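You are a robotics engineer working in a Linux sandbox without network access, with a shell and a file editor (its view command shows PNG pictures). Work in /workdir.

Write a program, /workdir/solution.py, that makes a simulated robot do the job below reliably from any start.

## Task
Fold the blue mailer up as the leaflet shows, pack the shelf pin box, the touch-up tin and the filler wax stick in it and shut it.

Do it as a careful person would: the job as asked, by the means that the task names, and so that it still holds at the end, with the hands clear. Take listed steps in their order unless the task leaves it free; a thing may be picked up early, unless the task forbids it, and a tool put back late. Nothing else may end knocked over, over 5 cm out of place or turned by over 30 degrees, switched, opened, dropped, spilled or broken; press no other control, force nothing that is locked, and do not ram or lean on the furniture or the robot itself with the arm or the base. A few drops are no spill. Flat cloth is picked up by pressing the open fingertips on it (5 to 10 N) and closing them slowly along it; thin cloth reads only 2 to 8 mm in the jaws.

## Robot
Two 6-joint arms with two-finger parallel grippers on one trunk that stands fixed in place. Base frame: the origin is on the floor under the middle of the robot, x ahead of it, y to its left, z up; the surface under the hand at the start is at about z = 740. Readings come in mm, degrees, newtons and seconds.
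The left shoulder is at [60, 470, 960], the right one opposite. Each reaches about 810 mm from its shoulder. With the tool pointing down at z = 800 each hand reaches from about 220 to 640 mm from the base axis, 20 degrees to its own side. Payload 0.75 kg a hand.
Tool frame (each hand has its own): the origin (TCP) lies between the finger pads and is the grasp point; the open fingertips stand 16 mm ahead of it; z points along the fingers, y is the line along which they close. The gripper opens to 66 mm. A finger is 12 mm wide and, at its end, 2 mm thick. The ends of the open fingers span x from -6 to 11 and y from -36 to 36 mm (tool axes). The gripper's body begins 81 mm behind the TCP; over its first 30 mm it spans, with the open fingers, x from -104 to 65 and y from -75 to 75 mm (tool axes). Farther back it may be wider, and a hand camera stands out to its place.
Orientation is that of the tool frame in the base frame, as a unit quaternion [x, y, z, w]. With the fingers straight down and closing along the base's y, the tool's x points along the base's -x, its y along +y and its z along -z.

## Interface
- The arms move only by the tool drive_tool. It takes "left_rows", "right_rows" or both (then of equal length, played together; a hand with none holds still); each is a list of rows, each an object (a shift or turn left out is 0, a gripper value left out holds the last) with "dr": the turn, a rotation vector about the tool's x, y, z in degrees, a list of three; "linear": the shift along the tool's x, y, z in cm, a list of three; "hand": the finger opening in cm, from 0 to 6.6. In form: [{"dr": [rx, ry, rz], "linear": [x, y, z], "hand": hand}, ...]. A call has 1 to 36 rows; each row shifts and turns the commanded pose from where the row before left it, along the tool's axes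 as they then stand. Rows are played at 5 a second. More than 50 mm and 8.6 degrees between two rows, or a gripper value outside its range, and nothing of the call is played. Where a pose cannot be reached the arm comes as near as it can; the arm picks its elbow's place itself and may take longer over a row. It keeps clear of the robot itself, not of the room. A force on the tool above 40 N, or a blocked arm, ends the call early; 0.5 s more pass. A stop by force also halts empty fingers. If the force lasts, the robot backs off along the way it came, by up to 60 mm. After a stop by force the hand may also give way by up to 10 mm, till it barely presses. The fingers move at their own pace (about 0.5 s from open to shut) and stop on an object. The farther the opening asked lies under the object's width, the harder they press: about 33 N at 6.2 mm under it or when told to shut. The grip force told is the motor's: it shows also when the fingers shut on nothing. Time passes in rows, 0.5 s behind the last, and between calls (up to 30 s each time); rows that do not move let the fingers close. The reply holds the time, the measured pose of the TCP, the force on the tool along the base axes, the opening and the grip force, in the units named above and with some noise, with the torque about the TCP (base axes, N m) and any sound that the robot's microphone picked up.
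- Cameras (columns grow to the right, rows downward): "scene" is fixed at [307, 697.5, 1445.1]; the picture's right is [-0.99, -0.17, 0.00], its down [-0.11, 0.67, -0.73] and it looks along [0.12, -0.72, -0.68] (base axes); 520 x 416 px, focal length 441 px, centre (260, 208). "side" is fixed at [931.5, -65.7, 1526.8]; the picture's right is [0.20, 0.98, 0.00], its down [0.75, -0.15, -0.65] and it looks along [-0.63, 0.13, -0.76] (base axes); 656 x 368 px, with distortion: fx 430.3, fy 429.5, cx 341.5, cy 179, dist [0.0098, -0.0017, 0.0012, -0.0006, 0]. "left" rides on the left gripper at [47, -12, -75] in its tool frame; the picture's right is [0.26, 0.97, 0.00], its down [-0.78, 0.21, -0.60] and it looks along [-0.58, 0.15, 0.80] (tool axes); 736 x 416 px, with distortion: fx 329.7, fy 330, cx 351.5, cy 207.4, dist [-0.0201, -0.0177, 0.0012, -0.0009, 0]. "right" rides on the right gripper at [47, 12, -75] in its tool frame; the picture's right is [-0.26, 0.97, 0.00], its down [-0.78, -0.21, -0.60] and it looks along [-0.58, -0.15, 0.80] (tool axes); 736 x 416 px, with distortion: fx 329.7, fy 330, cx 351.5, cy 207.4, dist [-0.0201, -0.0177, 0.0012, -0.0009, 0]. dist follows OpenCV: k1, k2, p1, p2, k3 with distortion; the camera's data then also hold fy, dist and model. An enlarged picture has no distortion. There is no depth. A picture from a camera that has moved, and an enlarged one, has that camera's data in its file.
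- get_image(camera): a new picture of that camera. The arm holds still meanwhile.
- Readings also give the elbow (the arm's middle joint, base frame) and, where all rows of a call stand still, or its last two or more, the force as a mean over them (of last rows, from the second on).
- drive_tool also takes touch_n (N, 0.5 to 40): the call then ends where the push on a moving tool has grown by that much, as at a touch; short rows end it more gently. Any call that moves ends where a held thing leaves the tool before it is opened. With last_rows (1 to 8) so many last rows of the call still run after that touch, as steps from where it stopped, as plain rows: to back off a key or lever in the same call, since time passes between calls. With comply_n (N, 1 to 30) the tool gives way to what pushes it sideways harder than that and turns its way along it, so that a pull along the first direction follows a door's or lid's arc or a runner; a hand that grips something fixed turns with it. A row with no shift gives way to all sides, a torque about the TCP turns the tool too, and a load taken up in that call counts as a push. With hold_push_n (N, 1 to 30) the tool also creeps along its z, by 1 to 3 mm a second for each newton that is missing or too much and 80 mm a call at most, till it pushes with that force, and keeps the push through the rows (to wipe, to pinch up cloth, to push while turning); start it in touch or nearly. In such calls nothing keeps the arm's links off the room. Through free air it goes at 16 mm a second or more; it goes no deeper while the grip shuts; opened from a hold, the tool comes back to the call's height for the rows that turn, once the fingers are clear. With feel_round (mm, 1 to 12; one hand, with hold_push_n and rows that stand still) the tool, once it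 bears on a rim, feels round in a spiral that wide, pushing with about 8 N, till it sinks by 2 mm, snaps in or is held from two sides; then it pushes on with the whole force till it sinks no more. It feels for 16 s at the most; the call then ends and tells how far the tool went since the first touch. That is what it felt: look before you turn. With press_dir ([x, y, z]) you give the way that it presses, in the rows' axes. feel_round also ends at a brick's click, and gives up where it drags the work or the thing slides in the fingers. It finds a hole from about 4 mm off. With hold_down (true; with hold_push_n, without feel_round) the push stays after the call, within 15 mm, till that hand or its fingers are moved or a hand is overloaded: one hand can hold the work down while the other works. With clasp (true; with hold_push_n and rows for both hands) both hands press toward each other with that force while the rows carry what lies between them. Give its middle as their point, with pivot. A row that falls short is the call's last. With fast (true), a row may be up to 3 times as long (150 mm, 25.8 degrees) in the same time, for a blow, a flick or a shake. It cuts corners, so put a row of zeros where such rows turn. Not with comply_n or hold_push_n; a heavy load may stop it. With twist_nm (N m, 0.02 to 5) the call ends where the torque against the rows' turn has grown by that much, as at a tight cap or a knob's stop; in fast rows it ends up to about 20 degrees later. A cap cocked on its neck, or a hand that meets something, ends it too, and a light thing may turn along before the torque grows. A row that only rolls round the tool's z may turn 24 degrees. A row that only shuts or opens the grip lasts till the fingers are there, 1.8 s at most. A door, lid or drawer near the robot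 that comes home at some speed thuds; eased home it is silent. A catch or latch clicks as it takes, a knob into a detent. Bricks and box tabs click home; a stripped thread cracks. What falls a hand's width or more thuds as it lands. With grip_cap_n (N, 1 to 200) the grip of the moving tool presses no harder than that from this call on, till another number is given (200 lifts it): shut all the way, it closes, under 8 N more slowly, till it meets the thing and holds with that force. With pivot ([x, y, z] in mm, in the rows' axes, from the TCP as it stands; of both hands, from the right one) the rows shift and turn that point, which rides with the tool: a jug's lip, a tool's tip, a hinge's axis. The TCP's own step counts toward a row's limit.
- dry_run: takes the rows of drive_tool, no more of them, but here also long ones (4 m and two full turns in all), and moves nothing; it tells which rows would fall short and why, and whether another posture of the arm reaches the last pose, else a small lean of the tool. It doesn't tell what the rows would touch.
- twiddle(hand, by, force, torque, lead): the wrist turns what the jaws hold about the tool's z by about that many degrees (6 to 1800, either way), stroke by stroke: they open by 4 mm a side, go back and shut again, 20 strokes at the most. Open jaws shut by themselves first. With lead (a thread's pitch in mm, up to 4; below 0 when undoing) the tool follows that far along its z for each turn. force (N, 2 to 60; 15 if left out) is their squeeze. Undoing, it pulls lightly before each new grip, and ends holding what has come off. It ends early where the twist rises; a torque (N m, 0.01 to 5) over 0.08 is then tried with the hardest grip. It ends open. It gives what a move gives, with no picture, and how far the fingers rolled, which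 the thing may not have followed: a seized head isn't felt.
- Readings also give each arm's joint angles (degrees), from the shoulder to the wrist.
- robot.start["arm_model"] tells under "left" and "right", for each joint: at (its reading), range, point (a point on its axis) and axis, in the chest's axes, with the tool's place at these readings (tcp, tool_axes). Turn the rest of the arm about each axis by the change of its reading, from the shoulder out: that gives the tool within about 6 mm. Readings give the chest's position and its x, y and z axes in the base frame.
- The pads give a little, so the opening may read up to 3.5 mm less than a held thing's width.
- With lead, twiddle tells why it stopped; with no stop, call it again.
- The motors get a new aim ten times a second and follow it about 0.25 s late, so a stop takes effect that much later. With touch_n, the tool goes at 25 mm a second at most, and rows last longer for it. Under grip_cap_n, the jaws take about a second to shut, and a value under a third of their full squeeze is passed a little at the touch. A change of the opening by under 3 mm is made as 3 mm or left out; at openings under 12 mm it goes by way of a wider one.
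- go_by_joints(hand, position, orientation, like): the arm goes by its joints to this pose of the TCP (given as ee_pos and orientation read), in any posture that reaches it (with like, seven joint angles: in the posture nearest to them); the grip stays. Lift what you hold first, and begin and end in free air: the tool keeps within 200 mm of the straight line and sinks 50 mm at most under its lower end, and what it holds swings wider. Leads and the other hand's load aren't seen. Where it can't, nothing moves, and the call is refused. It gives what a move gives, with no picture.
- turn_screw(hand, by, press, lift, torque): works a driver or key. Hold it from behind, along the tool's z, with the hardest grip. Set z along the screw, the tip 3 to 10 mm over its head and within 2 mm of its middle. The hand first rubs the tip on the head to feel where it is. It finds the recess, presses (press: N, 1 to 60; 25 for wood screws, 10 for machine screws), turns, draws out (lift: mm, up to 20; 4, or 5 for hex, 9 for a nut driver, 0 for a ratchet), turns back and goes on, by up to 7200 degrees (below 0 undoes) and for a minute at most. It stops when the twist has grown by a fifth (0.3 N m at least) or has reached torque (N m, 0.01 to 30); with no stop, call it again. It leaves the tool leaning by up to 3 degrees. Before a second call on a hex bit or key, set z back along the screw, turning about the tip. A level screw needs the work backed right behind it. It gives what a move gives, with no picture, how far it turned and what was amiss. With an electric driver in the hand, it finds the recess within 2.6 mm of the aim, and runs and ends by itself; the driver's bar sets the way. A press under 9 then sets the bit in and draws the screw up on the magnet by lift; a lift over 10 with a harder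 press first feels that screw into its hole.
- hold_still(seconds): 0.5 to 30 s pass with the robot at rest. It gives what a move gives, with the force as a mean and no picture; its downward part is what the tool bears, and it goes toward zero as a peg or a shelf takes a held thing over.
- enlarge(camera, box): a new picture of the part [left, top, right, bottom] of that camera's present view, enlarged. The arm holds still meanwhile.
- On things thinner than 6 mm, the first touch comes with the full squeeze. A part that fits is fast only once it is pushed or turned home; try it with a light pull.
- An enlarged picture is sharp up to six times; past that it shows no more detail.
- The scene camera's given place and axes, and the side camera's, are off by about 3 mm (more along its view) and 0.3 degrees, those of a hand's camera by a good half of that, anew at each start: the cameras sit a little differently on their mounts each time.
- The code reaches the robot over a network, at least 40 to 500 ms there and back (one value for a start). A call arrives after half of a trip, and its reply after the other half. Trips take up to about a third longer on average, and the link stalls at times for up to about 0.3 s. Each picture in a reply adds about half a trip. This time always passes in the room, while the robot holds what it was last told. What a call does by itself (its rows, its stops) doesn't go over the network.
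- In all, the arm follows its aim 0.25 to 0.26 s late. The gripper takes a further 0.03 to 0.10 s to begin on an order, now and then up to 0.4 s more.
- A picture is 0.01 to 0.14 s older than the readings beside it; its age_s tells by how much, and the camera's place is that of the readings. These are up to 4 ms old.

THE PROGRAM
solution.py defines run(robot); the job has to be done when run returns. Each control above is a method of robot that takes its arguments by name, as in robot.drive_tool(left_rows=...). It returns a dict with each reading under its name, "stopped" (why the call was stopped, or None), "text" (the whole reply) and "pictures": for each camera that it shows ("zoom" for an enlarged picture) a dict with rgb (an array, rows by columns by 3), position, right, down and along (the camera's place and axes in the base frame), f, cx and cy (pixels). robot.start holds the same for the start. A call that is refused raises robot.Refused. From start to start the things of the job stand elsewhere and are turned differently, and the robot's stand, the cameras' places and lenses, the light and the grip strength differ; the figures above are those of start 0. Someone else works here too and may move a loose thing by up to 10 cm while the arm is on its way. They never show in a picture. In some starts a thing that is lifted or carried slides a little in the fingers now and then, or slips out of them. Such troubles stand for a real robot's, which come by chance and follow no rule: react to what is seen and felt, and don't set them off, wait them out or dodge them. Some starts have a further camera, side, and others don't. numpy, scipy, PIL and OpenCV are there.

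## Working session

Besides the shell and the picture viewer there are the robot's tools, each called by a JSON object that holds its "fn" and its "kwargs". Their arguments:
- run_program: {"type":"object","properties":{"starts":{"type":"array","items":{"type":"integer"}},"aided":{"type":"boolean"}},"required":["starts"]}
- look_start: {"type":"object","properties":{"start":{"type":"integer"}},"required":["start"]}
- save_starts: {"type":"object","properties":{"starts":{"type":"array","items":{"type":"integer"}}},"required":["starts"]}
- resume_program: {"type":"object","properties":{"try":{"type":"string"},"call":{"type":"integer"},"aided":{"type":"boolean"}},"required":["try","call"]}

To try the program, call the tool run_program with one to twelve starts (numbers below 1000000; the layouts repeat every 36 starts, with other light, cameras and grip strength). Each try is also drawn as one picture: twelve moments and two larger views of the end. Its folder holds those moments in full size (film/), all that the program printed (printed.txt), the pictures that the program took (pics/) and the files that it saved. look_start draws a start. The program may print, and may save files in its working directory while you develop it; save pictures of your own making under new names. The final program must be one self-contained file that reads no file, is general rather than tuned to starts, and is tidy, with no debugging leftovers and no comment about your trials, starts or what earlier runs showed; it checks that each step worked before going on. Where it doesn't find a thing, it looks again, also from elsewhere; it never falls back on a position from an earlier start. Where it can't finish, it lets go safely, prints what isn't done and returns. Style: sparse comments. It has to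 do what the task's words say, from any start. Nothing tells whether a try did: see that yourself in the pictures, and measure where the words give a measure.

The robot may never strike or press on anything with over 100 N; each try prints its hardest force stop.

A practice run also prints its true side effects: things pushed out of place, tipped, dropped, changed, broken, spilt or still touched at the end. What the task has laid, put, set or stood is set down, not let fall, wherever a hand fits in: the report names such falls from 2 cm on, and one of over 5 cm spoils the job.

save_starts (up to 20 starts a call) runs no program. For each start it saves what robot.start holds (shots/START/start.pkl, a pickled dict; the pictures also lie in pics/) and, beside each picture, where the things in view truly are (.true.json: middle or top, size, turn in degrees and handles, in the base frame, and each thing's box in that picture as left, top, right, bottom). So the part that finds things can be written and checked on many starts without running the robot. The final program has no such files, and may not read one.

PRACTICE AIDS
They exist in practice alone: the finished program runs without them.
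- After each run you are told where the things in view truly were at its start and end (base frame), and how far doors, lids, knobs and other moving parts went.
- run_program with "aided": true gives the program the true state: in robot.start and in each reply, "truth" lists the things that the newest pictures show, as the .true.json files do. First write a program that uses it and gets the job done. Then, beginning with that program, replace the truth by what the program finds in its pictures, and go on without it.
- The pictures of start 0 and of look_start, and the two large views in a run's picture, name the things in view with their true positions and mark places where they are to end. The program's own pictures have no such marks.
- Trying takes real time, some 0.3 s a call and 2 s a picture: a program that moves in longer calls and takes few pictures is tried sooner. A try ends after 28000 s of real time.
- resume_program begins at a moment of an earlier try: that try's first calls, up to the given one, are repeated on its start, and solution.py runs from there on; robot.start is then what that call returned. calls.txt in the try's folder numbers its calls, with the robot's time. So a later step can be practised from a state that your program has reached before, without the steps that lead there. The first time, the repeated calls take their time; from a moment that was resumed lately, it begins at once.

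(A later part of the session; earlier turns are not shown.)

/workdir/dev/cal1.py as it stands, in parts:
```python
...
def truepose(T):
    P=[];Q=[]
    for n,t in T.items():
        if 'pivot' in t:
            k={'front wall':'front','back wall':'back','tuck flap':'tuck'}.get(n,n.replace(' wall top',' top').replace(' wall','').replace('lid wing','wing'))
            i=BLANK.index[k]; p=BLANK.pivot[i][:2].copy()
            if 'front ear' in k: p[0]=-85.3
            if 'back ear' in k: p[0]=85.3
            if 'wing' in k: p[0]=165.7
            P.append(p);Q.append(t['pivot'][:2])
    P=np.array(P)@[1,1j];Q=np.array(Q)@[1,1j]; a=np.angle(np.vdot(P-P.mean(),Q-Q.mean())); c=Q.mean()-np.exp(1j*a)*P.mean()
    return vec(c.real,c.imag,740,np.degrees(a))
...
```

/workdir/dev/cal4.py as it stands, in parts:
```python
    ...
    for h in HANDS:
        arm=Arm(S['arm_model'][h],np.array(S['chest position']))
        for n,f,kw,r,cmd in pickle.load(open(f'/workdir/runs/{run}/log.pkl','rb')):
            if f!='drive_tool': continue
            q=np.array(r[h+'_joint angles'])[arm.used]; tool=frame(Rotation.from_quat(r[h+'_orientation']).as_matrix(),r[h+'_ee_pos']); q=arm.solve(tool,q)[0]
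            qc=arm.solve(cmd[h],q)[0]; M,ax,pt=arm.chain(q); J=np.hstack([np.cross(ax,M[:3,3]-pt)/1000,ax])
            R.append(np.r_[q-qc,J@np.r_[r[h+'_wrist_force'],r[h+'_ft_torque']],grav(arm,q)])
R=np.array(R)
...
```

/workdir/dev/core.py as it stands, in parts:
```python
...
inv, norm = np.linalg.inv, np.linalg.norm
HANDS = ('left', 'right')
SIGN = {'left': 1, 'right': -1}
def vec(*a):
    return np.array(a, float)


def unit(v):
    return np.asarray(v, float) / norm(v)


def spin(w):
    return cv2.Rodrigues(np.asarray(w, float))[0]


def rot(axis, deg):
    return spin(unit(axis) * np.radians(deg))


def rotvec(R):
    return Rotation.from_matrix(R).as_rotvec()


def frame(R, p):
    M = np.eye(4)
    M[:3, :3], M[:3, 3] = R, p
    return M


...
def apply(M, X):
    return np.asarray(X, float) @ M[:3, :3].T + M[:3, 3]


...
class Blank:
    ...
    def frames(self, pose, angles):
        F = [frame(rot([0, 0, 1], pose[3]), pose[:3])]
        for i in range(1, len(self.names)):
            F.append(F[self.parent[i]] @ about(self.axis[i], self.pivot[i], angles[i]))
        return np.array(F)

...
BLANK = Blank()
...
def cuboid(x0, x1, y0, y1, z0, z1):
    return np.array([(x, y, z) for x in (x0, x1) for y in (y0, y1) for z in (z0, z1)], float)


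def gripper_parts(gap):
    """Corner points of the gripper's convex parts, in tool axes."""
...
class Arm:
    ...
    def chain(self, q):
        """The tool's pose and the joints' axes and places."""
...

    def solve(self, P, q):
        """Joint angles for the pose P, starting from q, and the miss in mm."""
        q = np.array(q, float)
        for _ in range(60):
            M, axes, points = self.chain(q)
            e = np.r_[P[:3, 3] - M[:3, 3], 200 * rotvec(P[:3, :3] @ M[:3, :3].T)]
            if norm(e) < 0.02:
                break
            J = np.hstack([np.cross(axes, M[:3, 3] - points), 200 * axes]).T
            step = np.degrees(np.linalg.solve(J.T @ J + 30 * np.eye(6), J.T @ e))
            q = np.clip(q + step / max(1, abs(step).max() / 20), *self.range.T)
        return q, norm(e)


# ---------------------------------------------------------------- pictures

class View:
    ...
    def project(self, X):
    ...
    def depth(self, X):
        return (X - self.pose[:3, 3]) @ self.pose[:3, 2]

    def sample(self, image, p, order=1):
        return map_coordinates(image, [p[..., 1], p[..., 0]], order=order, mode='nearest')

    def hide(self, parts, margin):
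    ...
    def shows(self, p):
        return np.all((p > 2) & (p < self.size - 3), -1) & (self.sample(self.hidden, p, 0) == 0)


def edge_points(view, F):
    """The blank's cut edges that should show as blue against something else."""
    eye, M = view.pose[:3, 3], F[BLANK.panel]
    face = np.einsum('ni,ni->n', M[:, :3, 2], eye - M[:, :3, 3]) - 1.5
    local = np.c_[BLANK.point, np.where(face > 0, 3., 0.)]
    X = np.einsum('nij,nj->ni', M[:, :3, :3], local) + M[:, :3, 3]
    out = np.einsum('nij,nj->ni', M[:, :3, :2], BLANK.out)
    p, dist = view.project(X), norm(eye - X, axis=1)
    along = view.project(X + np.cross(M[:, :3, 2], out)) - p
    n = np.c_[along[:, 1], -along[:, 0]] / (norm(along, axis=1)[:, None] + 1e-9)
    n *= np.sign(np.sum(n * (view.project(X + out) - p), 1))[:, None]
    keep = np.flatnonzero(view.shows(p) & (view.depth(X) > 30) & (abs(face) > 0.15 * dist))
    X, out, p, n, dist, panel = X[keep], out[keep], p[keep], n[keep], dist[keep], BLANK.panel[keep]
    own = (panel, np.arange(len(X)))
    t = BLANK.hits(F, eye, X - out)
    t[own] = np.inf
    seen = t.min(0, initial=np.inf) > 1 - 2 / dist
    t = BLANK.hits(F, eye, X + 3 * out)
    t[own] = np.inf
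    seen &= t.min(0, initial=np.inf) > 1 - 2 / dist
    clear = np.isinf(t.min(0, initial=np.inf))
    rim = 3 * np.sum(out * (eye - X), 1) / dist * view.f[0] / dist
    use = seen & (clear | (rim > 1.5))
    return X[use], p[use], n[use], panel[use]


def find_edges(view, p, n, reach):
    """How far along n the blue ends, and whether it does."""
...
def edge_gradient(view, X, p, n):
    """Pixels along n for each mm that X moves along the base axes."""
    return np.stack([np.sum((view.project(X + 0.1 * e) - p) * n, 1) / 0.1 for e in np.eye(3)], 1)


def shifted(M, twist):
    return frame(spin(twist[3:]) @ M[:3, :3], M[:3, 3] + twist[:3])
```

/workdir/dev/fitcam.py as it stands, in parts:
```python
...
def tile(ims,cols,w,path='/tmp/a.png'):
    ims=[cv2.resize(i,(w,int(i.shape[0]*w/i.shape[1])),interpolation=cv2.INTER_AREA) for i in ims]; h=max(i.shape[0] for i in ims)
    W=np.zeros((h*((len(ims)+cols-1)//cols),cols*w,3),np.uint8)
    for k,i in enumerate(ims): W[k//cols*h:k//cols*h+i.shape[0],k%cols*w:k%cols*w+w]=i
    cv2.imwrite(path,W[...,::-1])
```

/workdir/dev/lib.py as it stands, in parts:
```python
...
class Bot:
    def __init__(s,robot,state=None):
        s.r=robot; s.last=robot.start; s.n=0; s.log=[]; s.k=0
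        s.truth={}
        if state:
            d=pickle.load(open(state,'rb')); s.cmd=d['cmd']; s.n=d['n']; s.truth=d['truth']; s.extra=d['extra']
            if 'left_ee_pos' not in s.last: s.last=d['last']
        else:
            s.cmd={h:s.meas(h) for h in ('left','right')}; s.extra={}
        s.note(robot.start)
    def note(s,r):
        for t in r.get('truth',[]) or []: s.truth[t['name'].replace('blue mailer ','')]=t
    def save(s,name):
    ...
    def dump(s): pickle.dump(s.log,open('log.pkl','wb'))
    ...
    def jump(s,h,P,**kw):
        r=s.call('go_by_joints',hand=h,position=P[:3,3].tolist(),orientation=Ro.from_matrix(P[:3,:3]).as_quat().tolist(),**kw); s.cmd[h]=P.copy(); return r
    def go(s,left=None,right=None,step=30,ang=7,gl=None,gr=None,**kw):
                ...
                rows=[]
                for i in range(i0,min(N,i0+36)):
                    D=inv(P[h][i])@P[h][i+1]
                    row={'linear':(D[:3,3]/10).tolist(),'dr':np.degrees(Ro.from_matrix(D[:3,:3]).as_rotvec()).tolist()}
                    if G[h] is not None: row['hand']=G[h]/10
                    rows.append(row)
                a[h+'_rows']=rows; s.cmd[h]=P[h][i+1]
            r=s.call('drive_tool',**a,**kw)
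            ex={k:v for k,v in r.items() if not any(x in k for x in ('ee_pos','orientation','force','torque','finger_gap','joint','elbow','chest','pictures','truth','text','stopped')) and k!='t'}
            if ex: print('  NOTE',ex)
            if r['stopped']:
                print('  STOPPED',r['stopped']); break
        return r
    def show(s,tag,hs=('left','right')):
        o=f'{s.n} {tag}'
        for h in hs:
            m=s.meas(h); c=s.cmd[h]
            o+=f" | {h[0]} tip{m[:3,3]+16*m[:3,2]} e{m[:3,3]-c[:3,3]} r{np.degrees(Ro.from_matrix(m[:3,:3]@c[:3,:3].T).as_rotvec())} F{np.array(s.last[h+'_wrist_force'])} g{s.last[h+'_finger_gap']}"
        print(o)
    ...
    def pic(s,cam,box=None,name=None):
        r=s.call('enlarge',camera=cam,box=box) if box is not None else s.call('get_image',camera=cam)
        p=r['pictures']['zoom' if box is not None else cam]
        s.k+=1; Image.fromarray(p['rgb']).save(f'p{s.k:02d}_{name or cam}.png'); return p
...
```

```bash
cd /workdir
python3 - <<'E'
s=open('/workdir/dev/core.py').read()
a=s.index("    def solve(self, P, q):"); b=s.index("# ---------------------------------------------------------------- pictures")
s=s[:a]+'''    def solve(self, P, q=None):
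        """Joint angles for the pose P (the nearest to q, if given) and the miss in mm."""
        fresh = q is None
        q = np.array(self.zero if fresh else q, float)
        for _ in range(60):
            M, axes, points = self.chain(q)
            e = np.r_[P[:3, 3] - M[:3, 3], 200 * rotvec(P[:3, :3] @ M[:3, :3].T)]
            if norm(e) < 0.02:
                break
            J = np.hstack([np.cross(axes, M[:3, 3] - points), 200 * axes]).T
            step = np.degrees(np.linalg.solve(J.T @ J + 30 * np.eye(6), J.T @ e))
            q += step / max(1, abs(step).max() / 20)
            q[2] = max(q[2], self.range[2, 0] + 14)
        if fresh:
            if q[4] < 0:
                q[3:] = q[3] + 180, -q[4], q[5] + 180
            return self.solve(P, (q + 180) % 360 - 180)
        return q, norm(e)

    def weight_torque(self, q):
        M, axes, p = self.chain(q)
        masses = [(1, 0.8, 0.3 * p[1] + 0.7 * p[2]), (2, 0.3, (p[2] + p[3]) / 2), (3, 0.4, (p[3] + p[4]) / 2),
                  (5, 0.96, apply(M, [-15, 0, -95]))]
        torque = np.zeros(6)
        for last, mass, centre in masses:
            k = slice(last + 1)
            torque[k] += np.sum(axes[k] * np.cross(centre - p[k], [0, 0, -0.00981 * mass]), 1)
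        return torque


'''+s[b:]
open('/workdir/dev/core.py','w').write(s)
E
cat > dev/rig.py <<'E'
from core import *

TABLE = 740.
OPEN = 66.
BENCH = cuboid(-250, 172, -620, 620, 770, 833)


class Stuck(Exception):
    pass


def lean(azimuth, tilt, roll=0):
    """The tool tilted from straight down towards an azimuth; at roll 0 the jaws close level."""
    return rot([0, 0, 1], azimuth) @ rot([0, 1, 0], -tilt) @ np.diag([-1., 1, -1]) @ rot([0, 0, 1], roll)


def tip_at(R, point, tip=(2, 0, 16)):
    return frame(R, np.asarray(point, float) - R @ np.asarray(tip, float))


def blend(A, B, t):
    return frame(A[:3, :3] @ spin(t * rotvec(A[:3, :3].T @ B[:3, :3])), (1 - t) * A[:3, 3] + t * B[:3, 3])


def strides(A, B, mm, degrees):
    D = inv(A) @ B
    return max(1, int(np.ceil(max(norm(D[:3, 3]) / mm, np.degrees(norm(rotvec(D[:3, :3]))) / degrees))))


class Hand:
    """One arm: its calibration, and the command that makes its soft joints go where they should."""

    STIFFNESS = vec(2.7, 4, 3.9, 1, 2.5, 0.5)
    PRIOR = np.r_[np.full(6, 2.5), 7, 5, 4, np.full(3, 0.003), np.full(3, 2), np.full(3, 0.003)]

    def __init__(self, name, start):
        self.name, self.sign = name, SIGN[name]
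        self.arm = Arm(start['arm_model'][name], np.array(start['chest position'], float))
        self.errors = np.zeros(18)
        self.play = np.array([vec(0.17, 1.15, 0.53, 0.3, 0.3, 0.3), vec(0, 0.17, 0.09, 0.3, 0.3, 0)])
        self.samples = []
        self.grip, self.push = OPEN, np.zeros(3)
        self.read(start)
        self.forget()

    def read(self, reply):
        self.reading = frame(Rotation.from_quat(reply[self.name + '_orientation']).as_matrix(),
                             reply[self.name + '_ee_pos'])
        self.q = self.arm.solve(self.reading, np.array(reply[self.name + '_joint angles'])[self.arm.used])[0]
        self.gap = reply[self.name + '_finger_gap']
        self.force = np.array(reply[self.name + '_wrist_force'], float)

    def forget(self):
        self.aim, self.drift, self.push = self.q.copy(), np.zeros(6), np.zeros(3)
        self.command = self.reading.copy()

    def base(self, errors):
        foot = frame(np.eye(3), self.arm.point[0])
        return shifted(foot, errors[6:12]) @ inv(foot)

    def pose(self, q=None, errors=None):
        errors = self.errors if errors is None else errors
        return self.base(errors) @ self.arm.chain((self.q if q is None else q) + errors[:6])[0]

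    def camera(self, q, given, errors=None):
        errors = self.errors if errors is None else errors
        return self.pose(q, errors) @ shifted(inv(self.arm.chain(q)[0]) @ given, errors[12:])

    def joints(self, P, near=None):
        q, miss = self.arm.solve(inv(self.base(self.errors)) @ P, None if near is None else near + self.errors[:6])
        q = q - self.errors[:6]
        if miss > 0.5 or q[4] < 6 or np.any(q < self.arm.range[:, 0] + 2) or np.any(q > self.arm.range[:, 1] - 2):
            return None
        return q

    def reaches(self, *poses):
        q = None
        for P in poses:
            q = self.joints(P, q)
            if q is None:
                return False
        return True

    def parts(self, q=None, gap=None):
        q = self.q if q is None else q
        M, axes, p = self.arm.chain(q + self.errors[:6])
        parts = [apply(M, X) for X in gripper_parts(self.gap if gap is None else gap)]
        for a, b, across in ((p[5], p[4], axes[4]), (p[4], p[2], axes[2]), (p[2], p[1], axes[1]),
                             (p[1], p[1] - [0, 0, 120], axes[1])):
            along = unit(b - a)
            link = frame(np.c_[across, np.cross(along, across), along], a)
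            parts.append(apply(link, cuboid(-38, 38, -38, 38, 0, norm(b - a) + 25)))
        return [apply(self.base(self.errors), X) for X in parts]

    def lead(self, q, push):
        """Takes q as the new aim and gives the command, which leads it by friction, sag and push."""
        self.drift = np.clip(self.drift + (q - self.aim) / 0.12, -1, 1)
        self.aim, self.push = q, push
        M, axes, points = self.arm.chain(q)
        torque = np.cross(axes, apply(M, [0, 0, 16]) - points) @ push / 1000
        band, sag = self.play
        return self.arm.chain(q + band * self.drift - sag * self.arm.weight_torque(q) + torque / self.STIFFNESS)[0]

    def learn_play(self):
        lag = self.arm.solve(self.command, self.q)[0] - self.q
        self.samples.append((self.drift.copy(), -self.arm.weight_torque(self.q), lag))
        drift, load, lag = map(np.array, zip(*self.samples))
        for j in range(6):
            moved = abs(drift[:, j]) == 1
            A = np.c_[drift[moved, j], load[moved, j]]
            self.play[:, j] += np.linalg.solve(A.T @ A + np.diag([2, 10]), A.T @ (lag[moved, j] - A @ self.play[:, j]))


class Rig:
    """Both arms and the cameras."""

    def __init__(self, robot):
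        self.robot = robot
        self.hands = {name: Hand(name, robot.start) for name in HANDS}
        self.left, self.right = self.hands.values()
        self.fixed = {name: View(p) for name, p in robot.start['pictures'].items() if name not in HANDS}
        self.heard = ''

    def other(self, hand):
        return self.right if hand is self.left else self.left

    def call(self, name, **arguments):
        reply = getattr(self.robot, name)(**arguments)
        if 'left_ee_pos' in reply:
            for hand in self.hands.values():
                hand.read(reply)
        self.heard += ''.join(line for line in reply['text'].lower().splitlines() if 'click' in line)
        return reply

    def play(self, tracks, **options):
        """tracks: for each hand a list of (joint angles, push, grip), all of one length."""
        rows = {hand: [] for hand in tracks}
        for steps in zip(*tracks.values()):
            ends = {hand: (hand.command, hand.lead(q, push)) for hand, (q, push, _) in zip(tracks, steps)}
            n = max(strides(*pair, 48, 8.2) for pair in ends.values())
            for (hand, (A, B)), (_, _, grip) in zip(ends.items(), steps):
                for k in range(n):
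                    D = inv(blend(A, B, k / n)) @ blend(A, B, (k + 1) / n)
                    row = {'linear': (D[:3, 3] / 10).tolist(), 'dr': np.degrees(rotvec(D[:3, :3])).tolist()}
                    if grip != hand.grip:
                        row['hand'] = float(np.clip(grip, 0, OPEN)) / 10
                    rows[hand].append(row)
                    hand.grip = grip
                hand.command = B
        for k in range(0, len(rows[hand]), 36):
            reply = self.call('drive_tool', **{h.name + '_rows': r[k:k + 36] for h, r in rows.items()}, **options)
            if reply['stopped']:
                for hand in tracks:
                    hand.forget()
                raise Stuck(reply['stopped'])
        return reply

    def track(self, hand, poses, grip=None, push=None, speed=20):
        """Straight lines through the poses; grip and push may be given for each of them."""
        n = len(poses)
        grips = np.broadcast_to(hand.grip if grip is None else grip, n)
        pushes = np.broadcast_to(np.zeros(3) if push is None else push, (n, 3))
        q, A, g0, f0, steps = hand.aim, hand.pose(hand.aim), hand.grip, hand.push, []
        for B, g1, f1 in zip(poses, grips, pushes):
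            m = max(strides(A, B, speed, min(7, speed / 3)), int(norm(f1 - f0) / 6))
            for t in np.arange(1, m + 1) / m:
                q = hand.joints(blend(A, B, t), q)
                if q is None:
                    raise Stuck('the %s hand does not reach' % hand.name)
                steps.append((q, f0 + t * (f1 - f0), g0 + t * (g1 - g0) if np.ndim(grip) else g1))
            A, g0, f0 = B, g1, f1
        return steps

    def move(self, hand, *poses, grip=None, push=None, speed=20, **options):
        return self.play({hand: self.track(hand, poses, grip, push, speed)}, **options)

    def swing(self, hand, P, grip=None):
        """Through free air, joint by joint."""
        q = hand.joints(P)
        if q is None:
            raise Stuck('the %s hand does not reach' % hand.name)
        n = int(max(strides(hand.pose(hand.aim), P, 35, 7), abs(q - hand.aim).max() / 7)) + 1
        t = np.r_[np.arange(1, n) / n, 1 - 0.3 / n, 1]
        grip = hand.grip if grip is None else grip
        return self.play({hand: [(hand.aim + s * (q - hand.aim), np.zeros(3), grip) for s in t]})

    def set_grip(self, hand, grip, **options):
        return self.play({hand: [(hand.aim, hand.push, grip)]}, **options)

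    def reset(self, hand):
        """Makes the commanded pose known again; the hand has to be in free air."""
        self.call('go_by_joints', hand=hand.name, position=hand.command[:3, 3].tolist(),
                  orientation=Rotation.from_matrix(hand.command[:3, :3]).as_quat().tolist())

    def mask(self, view, name, target):
        far = view.depth(target) + 60
        parts = [X for hand in self.hands.values() for k, X in enumerate(hand.parts())
                 if view.depth(X).min() < far and (hand.name != name or k < 2)]
        if name in self.fixed and view.pose[0, 3] < 172:
            parts.append(BENCH)
        view.hide(parts, 3)
        view.name = name
        return view

    def hand_view(self, hand, target):
        view = View(self.call('get_image', camera=hand.name)['pictures'][hand.name])
        view.q, view.given = hand.q.copy(), view.pose
        view.pose = hand.camera(view.q, view.given)
        return self.mask(view, hand.name, target)

    def fixed_view(self, name, target, radius):
        whole = self.fixed[name]
        p, r = whole.project(target), radius * whole.f[0] / whole.depth(target)
        low, high = np.clip(p - r, 0, whole.size), np.clip(p + r, 0, whole.size)
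        if np.any(high - low < 12):
            return None
        view = View(self.call('enlarge', camera=name, box=[int(v) for v in (*low, *high)])['pictures']['zoom'])
        view.pose = whole.pose.copy()
        return self.mask(view, name, target)


# ---------------------------------------------------------------- finding and following the blank

def top_view(view, image, centre, half, step, z):
    g = np.arange(-half, half + step / 2, step)
    X = np.stack(np.broadcast_arrays(centre[0] + g[:, None], centre[1] + g, z), -1)
    p = view.project(X)
    return view.sample(image, p), view.shows(p) & (view.depth(X) > 30)


def search_blank(views):
    """The flat blank's place and turn, roughly, and how well it matches (1 at best)."""
    step, half, reach, centre = 5, 650, 300, (400, 50)
    vote = weight = 0
    for view in views:
        hue, seen = top_view(view, view.hue, centre, half, step, TABLE + 3)
        vote, weight = vote + seen * np.clip((hue - 0.12) / 0.05, -1, 1), weight + seen
    vote = (vote / np.maximum(weight, 1)).astype(np.float32)
    best = (-np.inf, None)
    for yaw in range(-180, 180, 3):
        shape = np.zeros((2 * reach // step + 1,) * 2, np.uint8)
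        for outline in BLANK.outline:
            p = (outline @ rot([0, 0, 1], yaw)[:2, :2].T + reach) / step
            cv2.fillPoly(shape, [np.round(p[:, ::-1] * 16).astype(np.int32)], 1, shift=4)
        template = 2. * shape - cv2.dilate(shape, np.ones((9, 9), np.uint8))
        score = cv2.matchTemplate(vote, template.astype(np.float32), cv2.TM_CCORR) / abs(template).sum()
        i, j = np.unravel_index(score.argmax(), score.shape)
        if score[i, j] > best[0]:
            best = score[i, j], vec(centre[0] + i * step + reach - half, centre[1] + j * step + reach - half, TABLE, yaw)
    return best[1], best[0]


class Fit:
    """Fits the box's pose, its hinge angles and the cameras' poses to the blue edges in some views."""

    def __init__(self, views, pose, angles, pose_sd, angle_sd, camera_sd, reaches):
        n = len(angles)
        sd = np.r_[pose_sd, pose_sd, 0, pose_sd / 3, angle_sd, np.tile(np.repeat(camera_sd, 3), len(views))]
        prior = np.diag(1 / np.maximum(sd, 1e-5) ** 2)
        cameras, x = [view.pose for view in views], np.zeros(len(sd))
        for reach in reaches:
            F = BLANK.frames(pose + x[:4], angles + x[4:4 + n])
            axes = np.einsum('nij,nj->ni', F[:, :3, :3], BLANK.axis)
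            pivots = np.einsum('nij,nj->ni', F[:, :3, :3], BLANK.pivot) + F[:, :3, 3]
            axes[0], pivots[0] = (0, 0, 1), F[0, :3, 3]
            J, d, found, panels, scale = [], [], [], [], []
            for k, view in enumerate(views):
                X, p, normal, panel = edge_points(view, F)
                px = float(np.clip(reach * view.f[0] / norm(F[0, :3, 3] - view.pose[:3, 3]), 2.5, 45))
                offset, ok = find_edges(view, p, normal, px)
                g = edge_gradient(view, X, p, normal)
                turns = np.einsum('nji,ni->nj', np.cross(axes, X[:, None] - pivots), g) * np.radians(1)
                turns *= BLANK.moved_by[panel]
                rows = np.zeros((len(X), len(sd)))
                rows[:, :3], rows[:, 3], rows[:, 5:4 + n] = g, turns[:, 0], turns[:, 1:]
                rows[:, 4 + n + 6 * k:10 + n + 6 * k] = -np.c_[g, np.cross(X - view.pose[:3, 3], g)]
                for store, part in zip((J, d, found, panels, scale), (rows, offset, ok, panel, np.full(len(X), px))):
                    store.append(part)
            J, d, found, panels, scale = map(np.concatenate, (J, d, found, panels, scale))
            dx = np.zeros(len(sd))
            for share in (1, 0.6, 0.35, 0.35):
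                w = found / (1 + ((d - J @ dx) / (share * scale)) ** 2) ** 2 / np.maximum(1, scale / 3) ** 2
                self.information = J.T @ (J * w[:, None])
                dx = np.linalg.solve(self.information + prior, J.T @ (w * d) - prior @ x)
            x += dx
            for view, camera, twist in zip(views, cameras, x[4 + n:].reshape(-1, 6)):
                view.pose = shifted(camera, twist)
        self.pose, self.angles = pose + x[:4], angles + x[4:4 + n]
        self.sd = np.sqrt(np.diag(inv(self.information + prior)))
        self.matched = np.bincount(panels[found & (abs(d - J @ dx) < 0.5 * scale)], minlength=n)
        self.expected = np.bincount(panels, minlength=n)
        self.share = self.matched.sum() / max(self.expected.sum(), 1)


FLAT = np.zeros(len(BLANK.names))


def locate_camera(view, pose, camera_sd):
    fit = Fit([view], pose, FLAT, 0, FLAT, camera_sd, (25, 20, 14, 10, 7, 5, 3, 2, 2, 2))
    return fit.information[-6:, -6:] if fit.matched.sum() > 70 and fit.share > 0.55 else None


def calibrate(hand, sightings):
    """Joint offsets and the places of the arm's foot and camera, from views of the flat blank."""
    def misses(errors):
        rows = []
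        for view, _ in sightings:
            C = hand.camera(view.q, view.given, errors)
            rows.append(np.r_[C[:3, 3] - view.pose[:3, 3], rotvec(C[:3, :3] @ view.pose[:3, :3].T)])
        return np.array(rows)

    floor = np.diag(np.repeat([0.25, 0.001], 3) ** 2)
    weights = np.array([inv(inv(H + np.diag(np.repeat([1e-4, 1], 3))) + floor) for _, H in sightings])
    trust = np.ones(len(sightings))
    for _ in range(5):
        r = misses(hand.errors)
        J = np.stack([(misses(hand.errors + 0.01 * e) - r) / 0.01 for e in np.diag(hand.PRIOR)], -1)
        A = np.einsum('n,nia,nij->naj', trust, J, weights)
        step = np.linalg.solve(np.einsum('naj,njb->ab', A, J) + np.eye(18),
                               -np.einsum('naj,nj->a', A, r) - hand.errors / hand.PRIOR)
        hand.errors = hand.errors + step * hand.PRIOR
        r = r + J @ step
        trust = 1 / (1 + np.einsum('ni,nij,nj->n', r, weights, r) / 40)
    return trust
E
cat > dev/dv.py <<'E'
import pickle, os, time
from PIL import Image
from rig import *
import fitcam
np.set_printoptions(precision=1,suppress=True,linewidth=200)
KEY=lambda n:{'front wall':'front','back wall':'back','tuck flap':'tuck'}.get(n,n.replace(' wall top',' top').replace(' wall','').replace('lid wing','wing'))
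SH=[''.join(w[0] for w in n.split()) if ' ' in n else n for n in BLANK.names]
class Spy:
    def __init__(s,robot):
        s.r=robot; s.start=robot.start; s.Refused=robot.Refused; s.n=0; s.truth={}; s.fresh=set(); s.k=0; s.out=open('log.txt','a'); s.note(robot.start); s.t=0
    def note(s,r):
        if r.get('truth'):
            s.fresh=set()
            for t in r['truth']: k=KEY(t['name'].replace('blue mailer ','')); s.truth[k]=t; s.fresh.add(k)
    def log(s,*a): print(s.n,*a,file=s.out,flush=True)
    def __getattr__(s,f):
        def call(**kw):
            s.n+=1
            try: r=getattr(s.r,f)(**kw)
            except Exception as e: s.log('REFUSED',f,str(e)[:300]); raise
            s.note(r); s.t=r.get('t',s.t)
            ex={k:v for k,v in r.items() if not any(x in k for x in ('ee_pos','orientation','force','torque','finger_gap','joint','elbow','chest','pictures','truth','text','stopped','taken','times;')) and k!='t'}
            if ex or r['stopped']: s.log('NOTE',f,r['stopped'],ex)
            return r
        return call
    def state(s):
        m=s.truth.get('blue mailer')
        if not m: return ''
        return f"T {m['centre']} {m['yaw']+90} tilt{m['tilt']} "+' '.join(f"{h}={s.truth[n]['now']:.0f}{'' if n in s.fresh else '?'}" for h,n in zip(SH,BLANK.names) if n in s.truth and abs(s.truth[n]['now'])>0.7)
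    def save(s,name,obj):
        r=obj.robot; obj.robot=None; pickle.dump((obj.__dict__,s.n,s.truth),open(name+'.st','wb')); obj.robot=r; s.log('STATE',name)
    def load(s,path,cls):
        d,s.n,s.truth=pickle.load(open(path,'rb')); o=cls.__new__(cls); o.__dict__.update(d); o.robot=s; return o
    def img(s,rgb,name):
        s.k+=1; Image.fromarray(np.asarray(rgb).astype(np.uint8)).save(f'p{s.k:03d}_{s.n}_{name}.png')
def angs(a): return ' '.join(f'{h}={x:.0f}' for h,x in zip(SH,a) if abs(x)>0.7)
E
cat > dev/job.py <<'E'
from rig import *


class Job(Rig):
    def start(self):
        views = [self.mask(view, name, vec(400, 50, TABLE)) for name, view in self.fixed.items()]
        for hand in self.hands.values():
            self.reset(hand)
        self.play({hand: self.track(hand, [tip_at(lean(-70 * hand.sign, 10), [330, 330 * hand.sign, 1020])], speed=35)
                   for hand in self.hands.values()})
        for name in self.fixed:
            self.fixed[name] = self.mask(View(self.call('get_image', camera=name)['pictures'][name]), name, vec(400, 50, TABLE))
            views.append(self.fixed[name])
        self.box, score = search_blank(views)
        self.angles = FLAT.copy()
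        self.robot.log('search', self.box, round(score, 2))
        views = [self.fixed_view(name, self.at(70, 0, 0), 270) for name in self.fixed]
        fit = Fit([v for v in views if v], self.box, FLAT, 10, FLAT, (3, 0.005), (14, 10, 7, 5, 3, 2, 2))
        self.box = fit.pose
        self.robot.log('fit', self.box, round(fit.share, 2), fit.matched.sum(), self.robot.state())
        for view in views:
            if view:
                self.fixed[view.name].pose = view.pose
        for hand in self.hands.values():
            self.survey(hand)

    def at(self, u, v, w):
        return apply(self.origin(), [u, v, w])

    def origin(self):
        return frame(rot([0, 0, 1], self.box[3]), self.box[:3])

    def park(self, hand):
        self.swing(hand, tip_at(lean(-70 * hand.sign, 10), [330, 330 * hand.sign, 1020]), OPEN)

    def survey(self, hand):
        s, sightings = hand.sign, []
        for azimuth, tilt, roll, u, v, height in [(70, 5, 0, 40, 30, 210), (40, 25, 0, 70, 20, 130),
                                                  (90, 30, 80, 0, 80, 150), (50, 10, 130, 20, 90, 200),
                                                  (100, 40, -80, 90, 70, 130), (30, 35, -130, 50, 90, 170),
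                                                  (80, 15, -60, 110, 40, 190), (60, 45, 60, 20, 60, 110)]:
            R = lean(-s * azimuth, tilt, s * roll)
            sight = R @ [-0.5, 0.15 * s, 0.85]
            eye = self.at(u, s * v, 0) + sight * (height + 70) / sight[2]
            P = tip_at(R, eye, (47, -12 * s, -75))
            P[0, 3] = np.clip(P[0, 3], 260, 520)
            for _ in range(6):
                if hand.reaches(P):
                    break
                P[1, 3] += 25 * s
            else:
                continue
            self.swing(hand, P)
            self.robot.log(hand.name, 'miss', hand.pose()[:3, 3] - P[:3, 3], 'dq', np.round((hand.q - hand.aim) * 100).astype(int))
            hand.learn_play()
            view = self.hand_view(hand, self.at(0, 0, 0))
            C = view.pose
            information = locate_camera(view, self.box, (8, 0.05))
            self.robot.log('   view', information is not None, view.pose[:3, 3] - C[:3, 3], np.degrees(rotvec(view.pose[:3, :3] @ C[:3, :3].T)))
            if information is not None:
                sightings.append((view, information))
                trust = calibrate(hand, sightings)
        self.robot.log(hand.name, np.round(trust, 2), hand.errors * np.r_[np.ones(9), [57] * 3, 1, 1, 1, [57] * 3], np.round(hand.play * 100))
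        self.park(hand)
E
cat > solution.py <<'E'
import sys; sys.path.insert(0,'/workdir/dev')
from dv import *
from job import *
def run(robot):
    spy=Spy(robot); j=Job(spy); j.start(); spy.save('cal',j)
    h=j.left
    def sh(t): spy.log(t,'tip',apply(inv(j.origin()),apply(h.pose(),[2,0,16])),'F',h.force,spy.state())
    R=lean(-60,10); 
    j.swing(h,tip_at(R,j.at(0,0,100))); sh('above')
    j.move(h,tip_at(R,j.at(0,0,15))); sh('15')
    j.move(h,tip_at(R,j.at(0,0,6)),speed=5); sh('6')
    j.move(h,tip_at(R,j.at(0,0,3)),push=[0,0,-4],speed=5); sh('4N')
    j.move(h,tip_at(R,j.at(0,0,3)),push=[0,0,-8],speed=5); sh('8N')
    O=j.origin(); G=frame(np.eye(3),[345,0,740]); P=tip_at(R,j.at(0,0,3))
    for t in (0.33,0.66,1):
        j.move(h,blend(O,G,t)@inv(O)@P,push=[0,0,-8],speed=8); sh(t)
    j.move(h,frame(np.eye(3),[0,0,30])@G@inv(O)@P,speed=8); sh('up')
    j.park(h); spy.save('drag',j)
E
```

```text
(no output)
```

{"fn": "run_program", "kwargs": {"starts": [2], "aided": true}}

```text
start 2: the program ran to its end; ended at 158 s after 59 calls; force stops 0; side effects: none; picture: runs/009_start2/film.png
truly, at the start (base frame, mm): blue mailer middle [355.0, 51.0, 741.0], turned -98.0 degrees; shelf pin box middle [428.0, 408.0, 749.0], turned -58.0 degrees; blue mailer inside top [359.0, 51.0, 743.0], turned -98.0 degrees; touch-up tin middle [602.0, 251.0, 749.0], turned -122.0 degrees; filler wax stick middle [445.0, -258.0, 748.0], turned -22.0 degrees; blue mailer right outer wall middle [338.0, -71.0, 741.0], turned to -0.0 degrees (shut 90.0, open 0.0); blue mailer right wall top middle [333.0, -105.0, 741.0], turned to 0.0 degrees (shut 90.0, open 0.0); blue mailer right back ear middle [421.0, -73.0, 741.0], turned to 0.0 degrees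 (shut 90.0, open 0.0); blue mailer right front ear middle [257.0, -50.0, 741.0], turned to -0.0 degrees (shut 90.0, open 0.0); blue mailer right inner wall middle [328.0, -138.0, 741.0], turned to 0.0 degrees (shut 90.0, open 0.0); blue mailer left inner wall middle [381.0, 241.0, 741.0], turned to 0.0 degrees (shut 90.0, open 0.0); blue mailer back wall middle [439.0, 40.0, 741.0], turned to -0.0 degrees (shut 90.0, open 0.0); blue mailer left wall top middle [376.0, 208.0, 741.0], turned to 0.0 degrees (shut 90.0, open 0.0); blue mailer front wall middle [271.0, 63.0, 741.0], turned to 0.0 degrees (shut 90.0, open 0.0); blue mailer right lid wing middle [506.0, -75.0, 741.0], turned to 0.0 degrees (shut 90.0, open 0.0); blue mailer left outer wall middle [372.0, 174.0, 741.0], turned to -0.0 degrees (shut 90.0, open 0.0)
truly, at the end (base frame, mm): blue mailer middle [351.0, 5.0, 742.0], turned -93.0 degrees; shelf pin box middle [428.0, 408.0, 749.0], turned -58.0 degrees; blue mailer inside top [355.0, 5.0, 743.0], turned -93.0 degrees; touch-up tin middle [602.0, 251.0, 749.0], turned -122.0 degrees; filler wax stick middle [445.0, -258.0, 748.0], turned -22.0 degrees; blue mailer left inner wall middle [362.0, 196.0, 742.0], turned to 0.0 degrees (shut 90.0, open 0.0); blue mailer right inner wall middle [339.0, -186.0, 742.0], turned to 0.0 degrees (shut 90.0, open 0.0); blue mailer left wall top middle [360.0, 162.0, 742.0], turned to 0.0 degrees (shut 90.0, open 0.0); blue mailer right wall top middle [341.0, -153.0, 742.0], turned to 0.0 degrees (shut 90.0, open 0.0); blue mailer left outer wall middle [358.0, 129.0, 742.0], turned to 0.0 degrees (shut 90.0, open 0.0); blue mailer left front ear middle [274.0, 123.0, 742.0], turned to 0.0 degrees (shut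 90.0, open 0.0); blue mailer right outer wall middle [343.0, -119.0, 742.0], turned to 0.0 degrees (shut 90.0, open 0.0); blue mailer left back ear middle [440.0, 113.0, 742.0], turned to 0.0 degrees (shut 90.0, open 0.0); blue mailer right front ear middle [261.0, -104.0, 742.0], turned to 0.0 degrees (shut 90.0, open 0.0); blue mailer right back ear middle [427.0, -114.0, 742.0], turned to 0.0 degrees (shut 90.0, open 0.0); blue mailer right lid wing middle [512.0, -109.0, 742.0], turned to 0.0 degrees (shut 90.0, open 0.0)
truly, parts that move: blue mailer right outer wall turns from 90 (shut) to 0 (open) degrees: -0 at the start, -0 to -0 on the way, 0 at the end; blue mailer right wall top turns from 90 (shut) to 0 (open) degrees: 0 at the start, 0 to 0 on the way, 0 at the end; blue mailer right back ear turns from 90 (shut) to 0 (open) degrees: 0 at the start, 0 to 0 on the way, 0 at the end; blue mailer right front ear turns from 90 (shut) to 0 (open) degrees: -0 at the start, -0 to -0 on the way, 0 at the end; blue mailer right inner wall turns from 90 (shut) to 0 (open) degrees: 0 at the start, 0 to 0 on the way, 0 at the end; blue mailer left inner wall turns from 90 (shut) to 0 (open) degrees: 0 at the start, 0 to 0 on the way, 0 at the end; blue mailer back wall turns from 90 (shut) to 0 (open) degrees: -0 at the start, -0 to -0 on the way, -0 at the end; blue mailer left wall top turns from 90 (shut) to 0 (open) degrees: 0 at the start, 0 to 0 on the way, 0 at the end
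```

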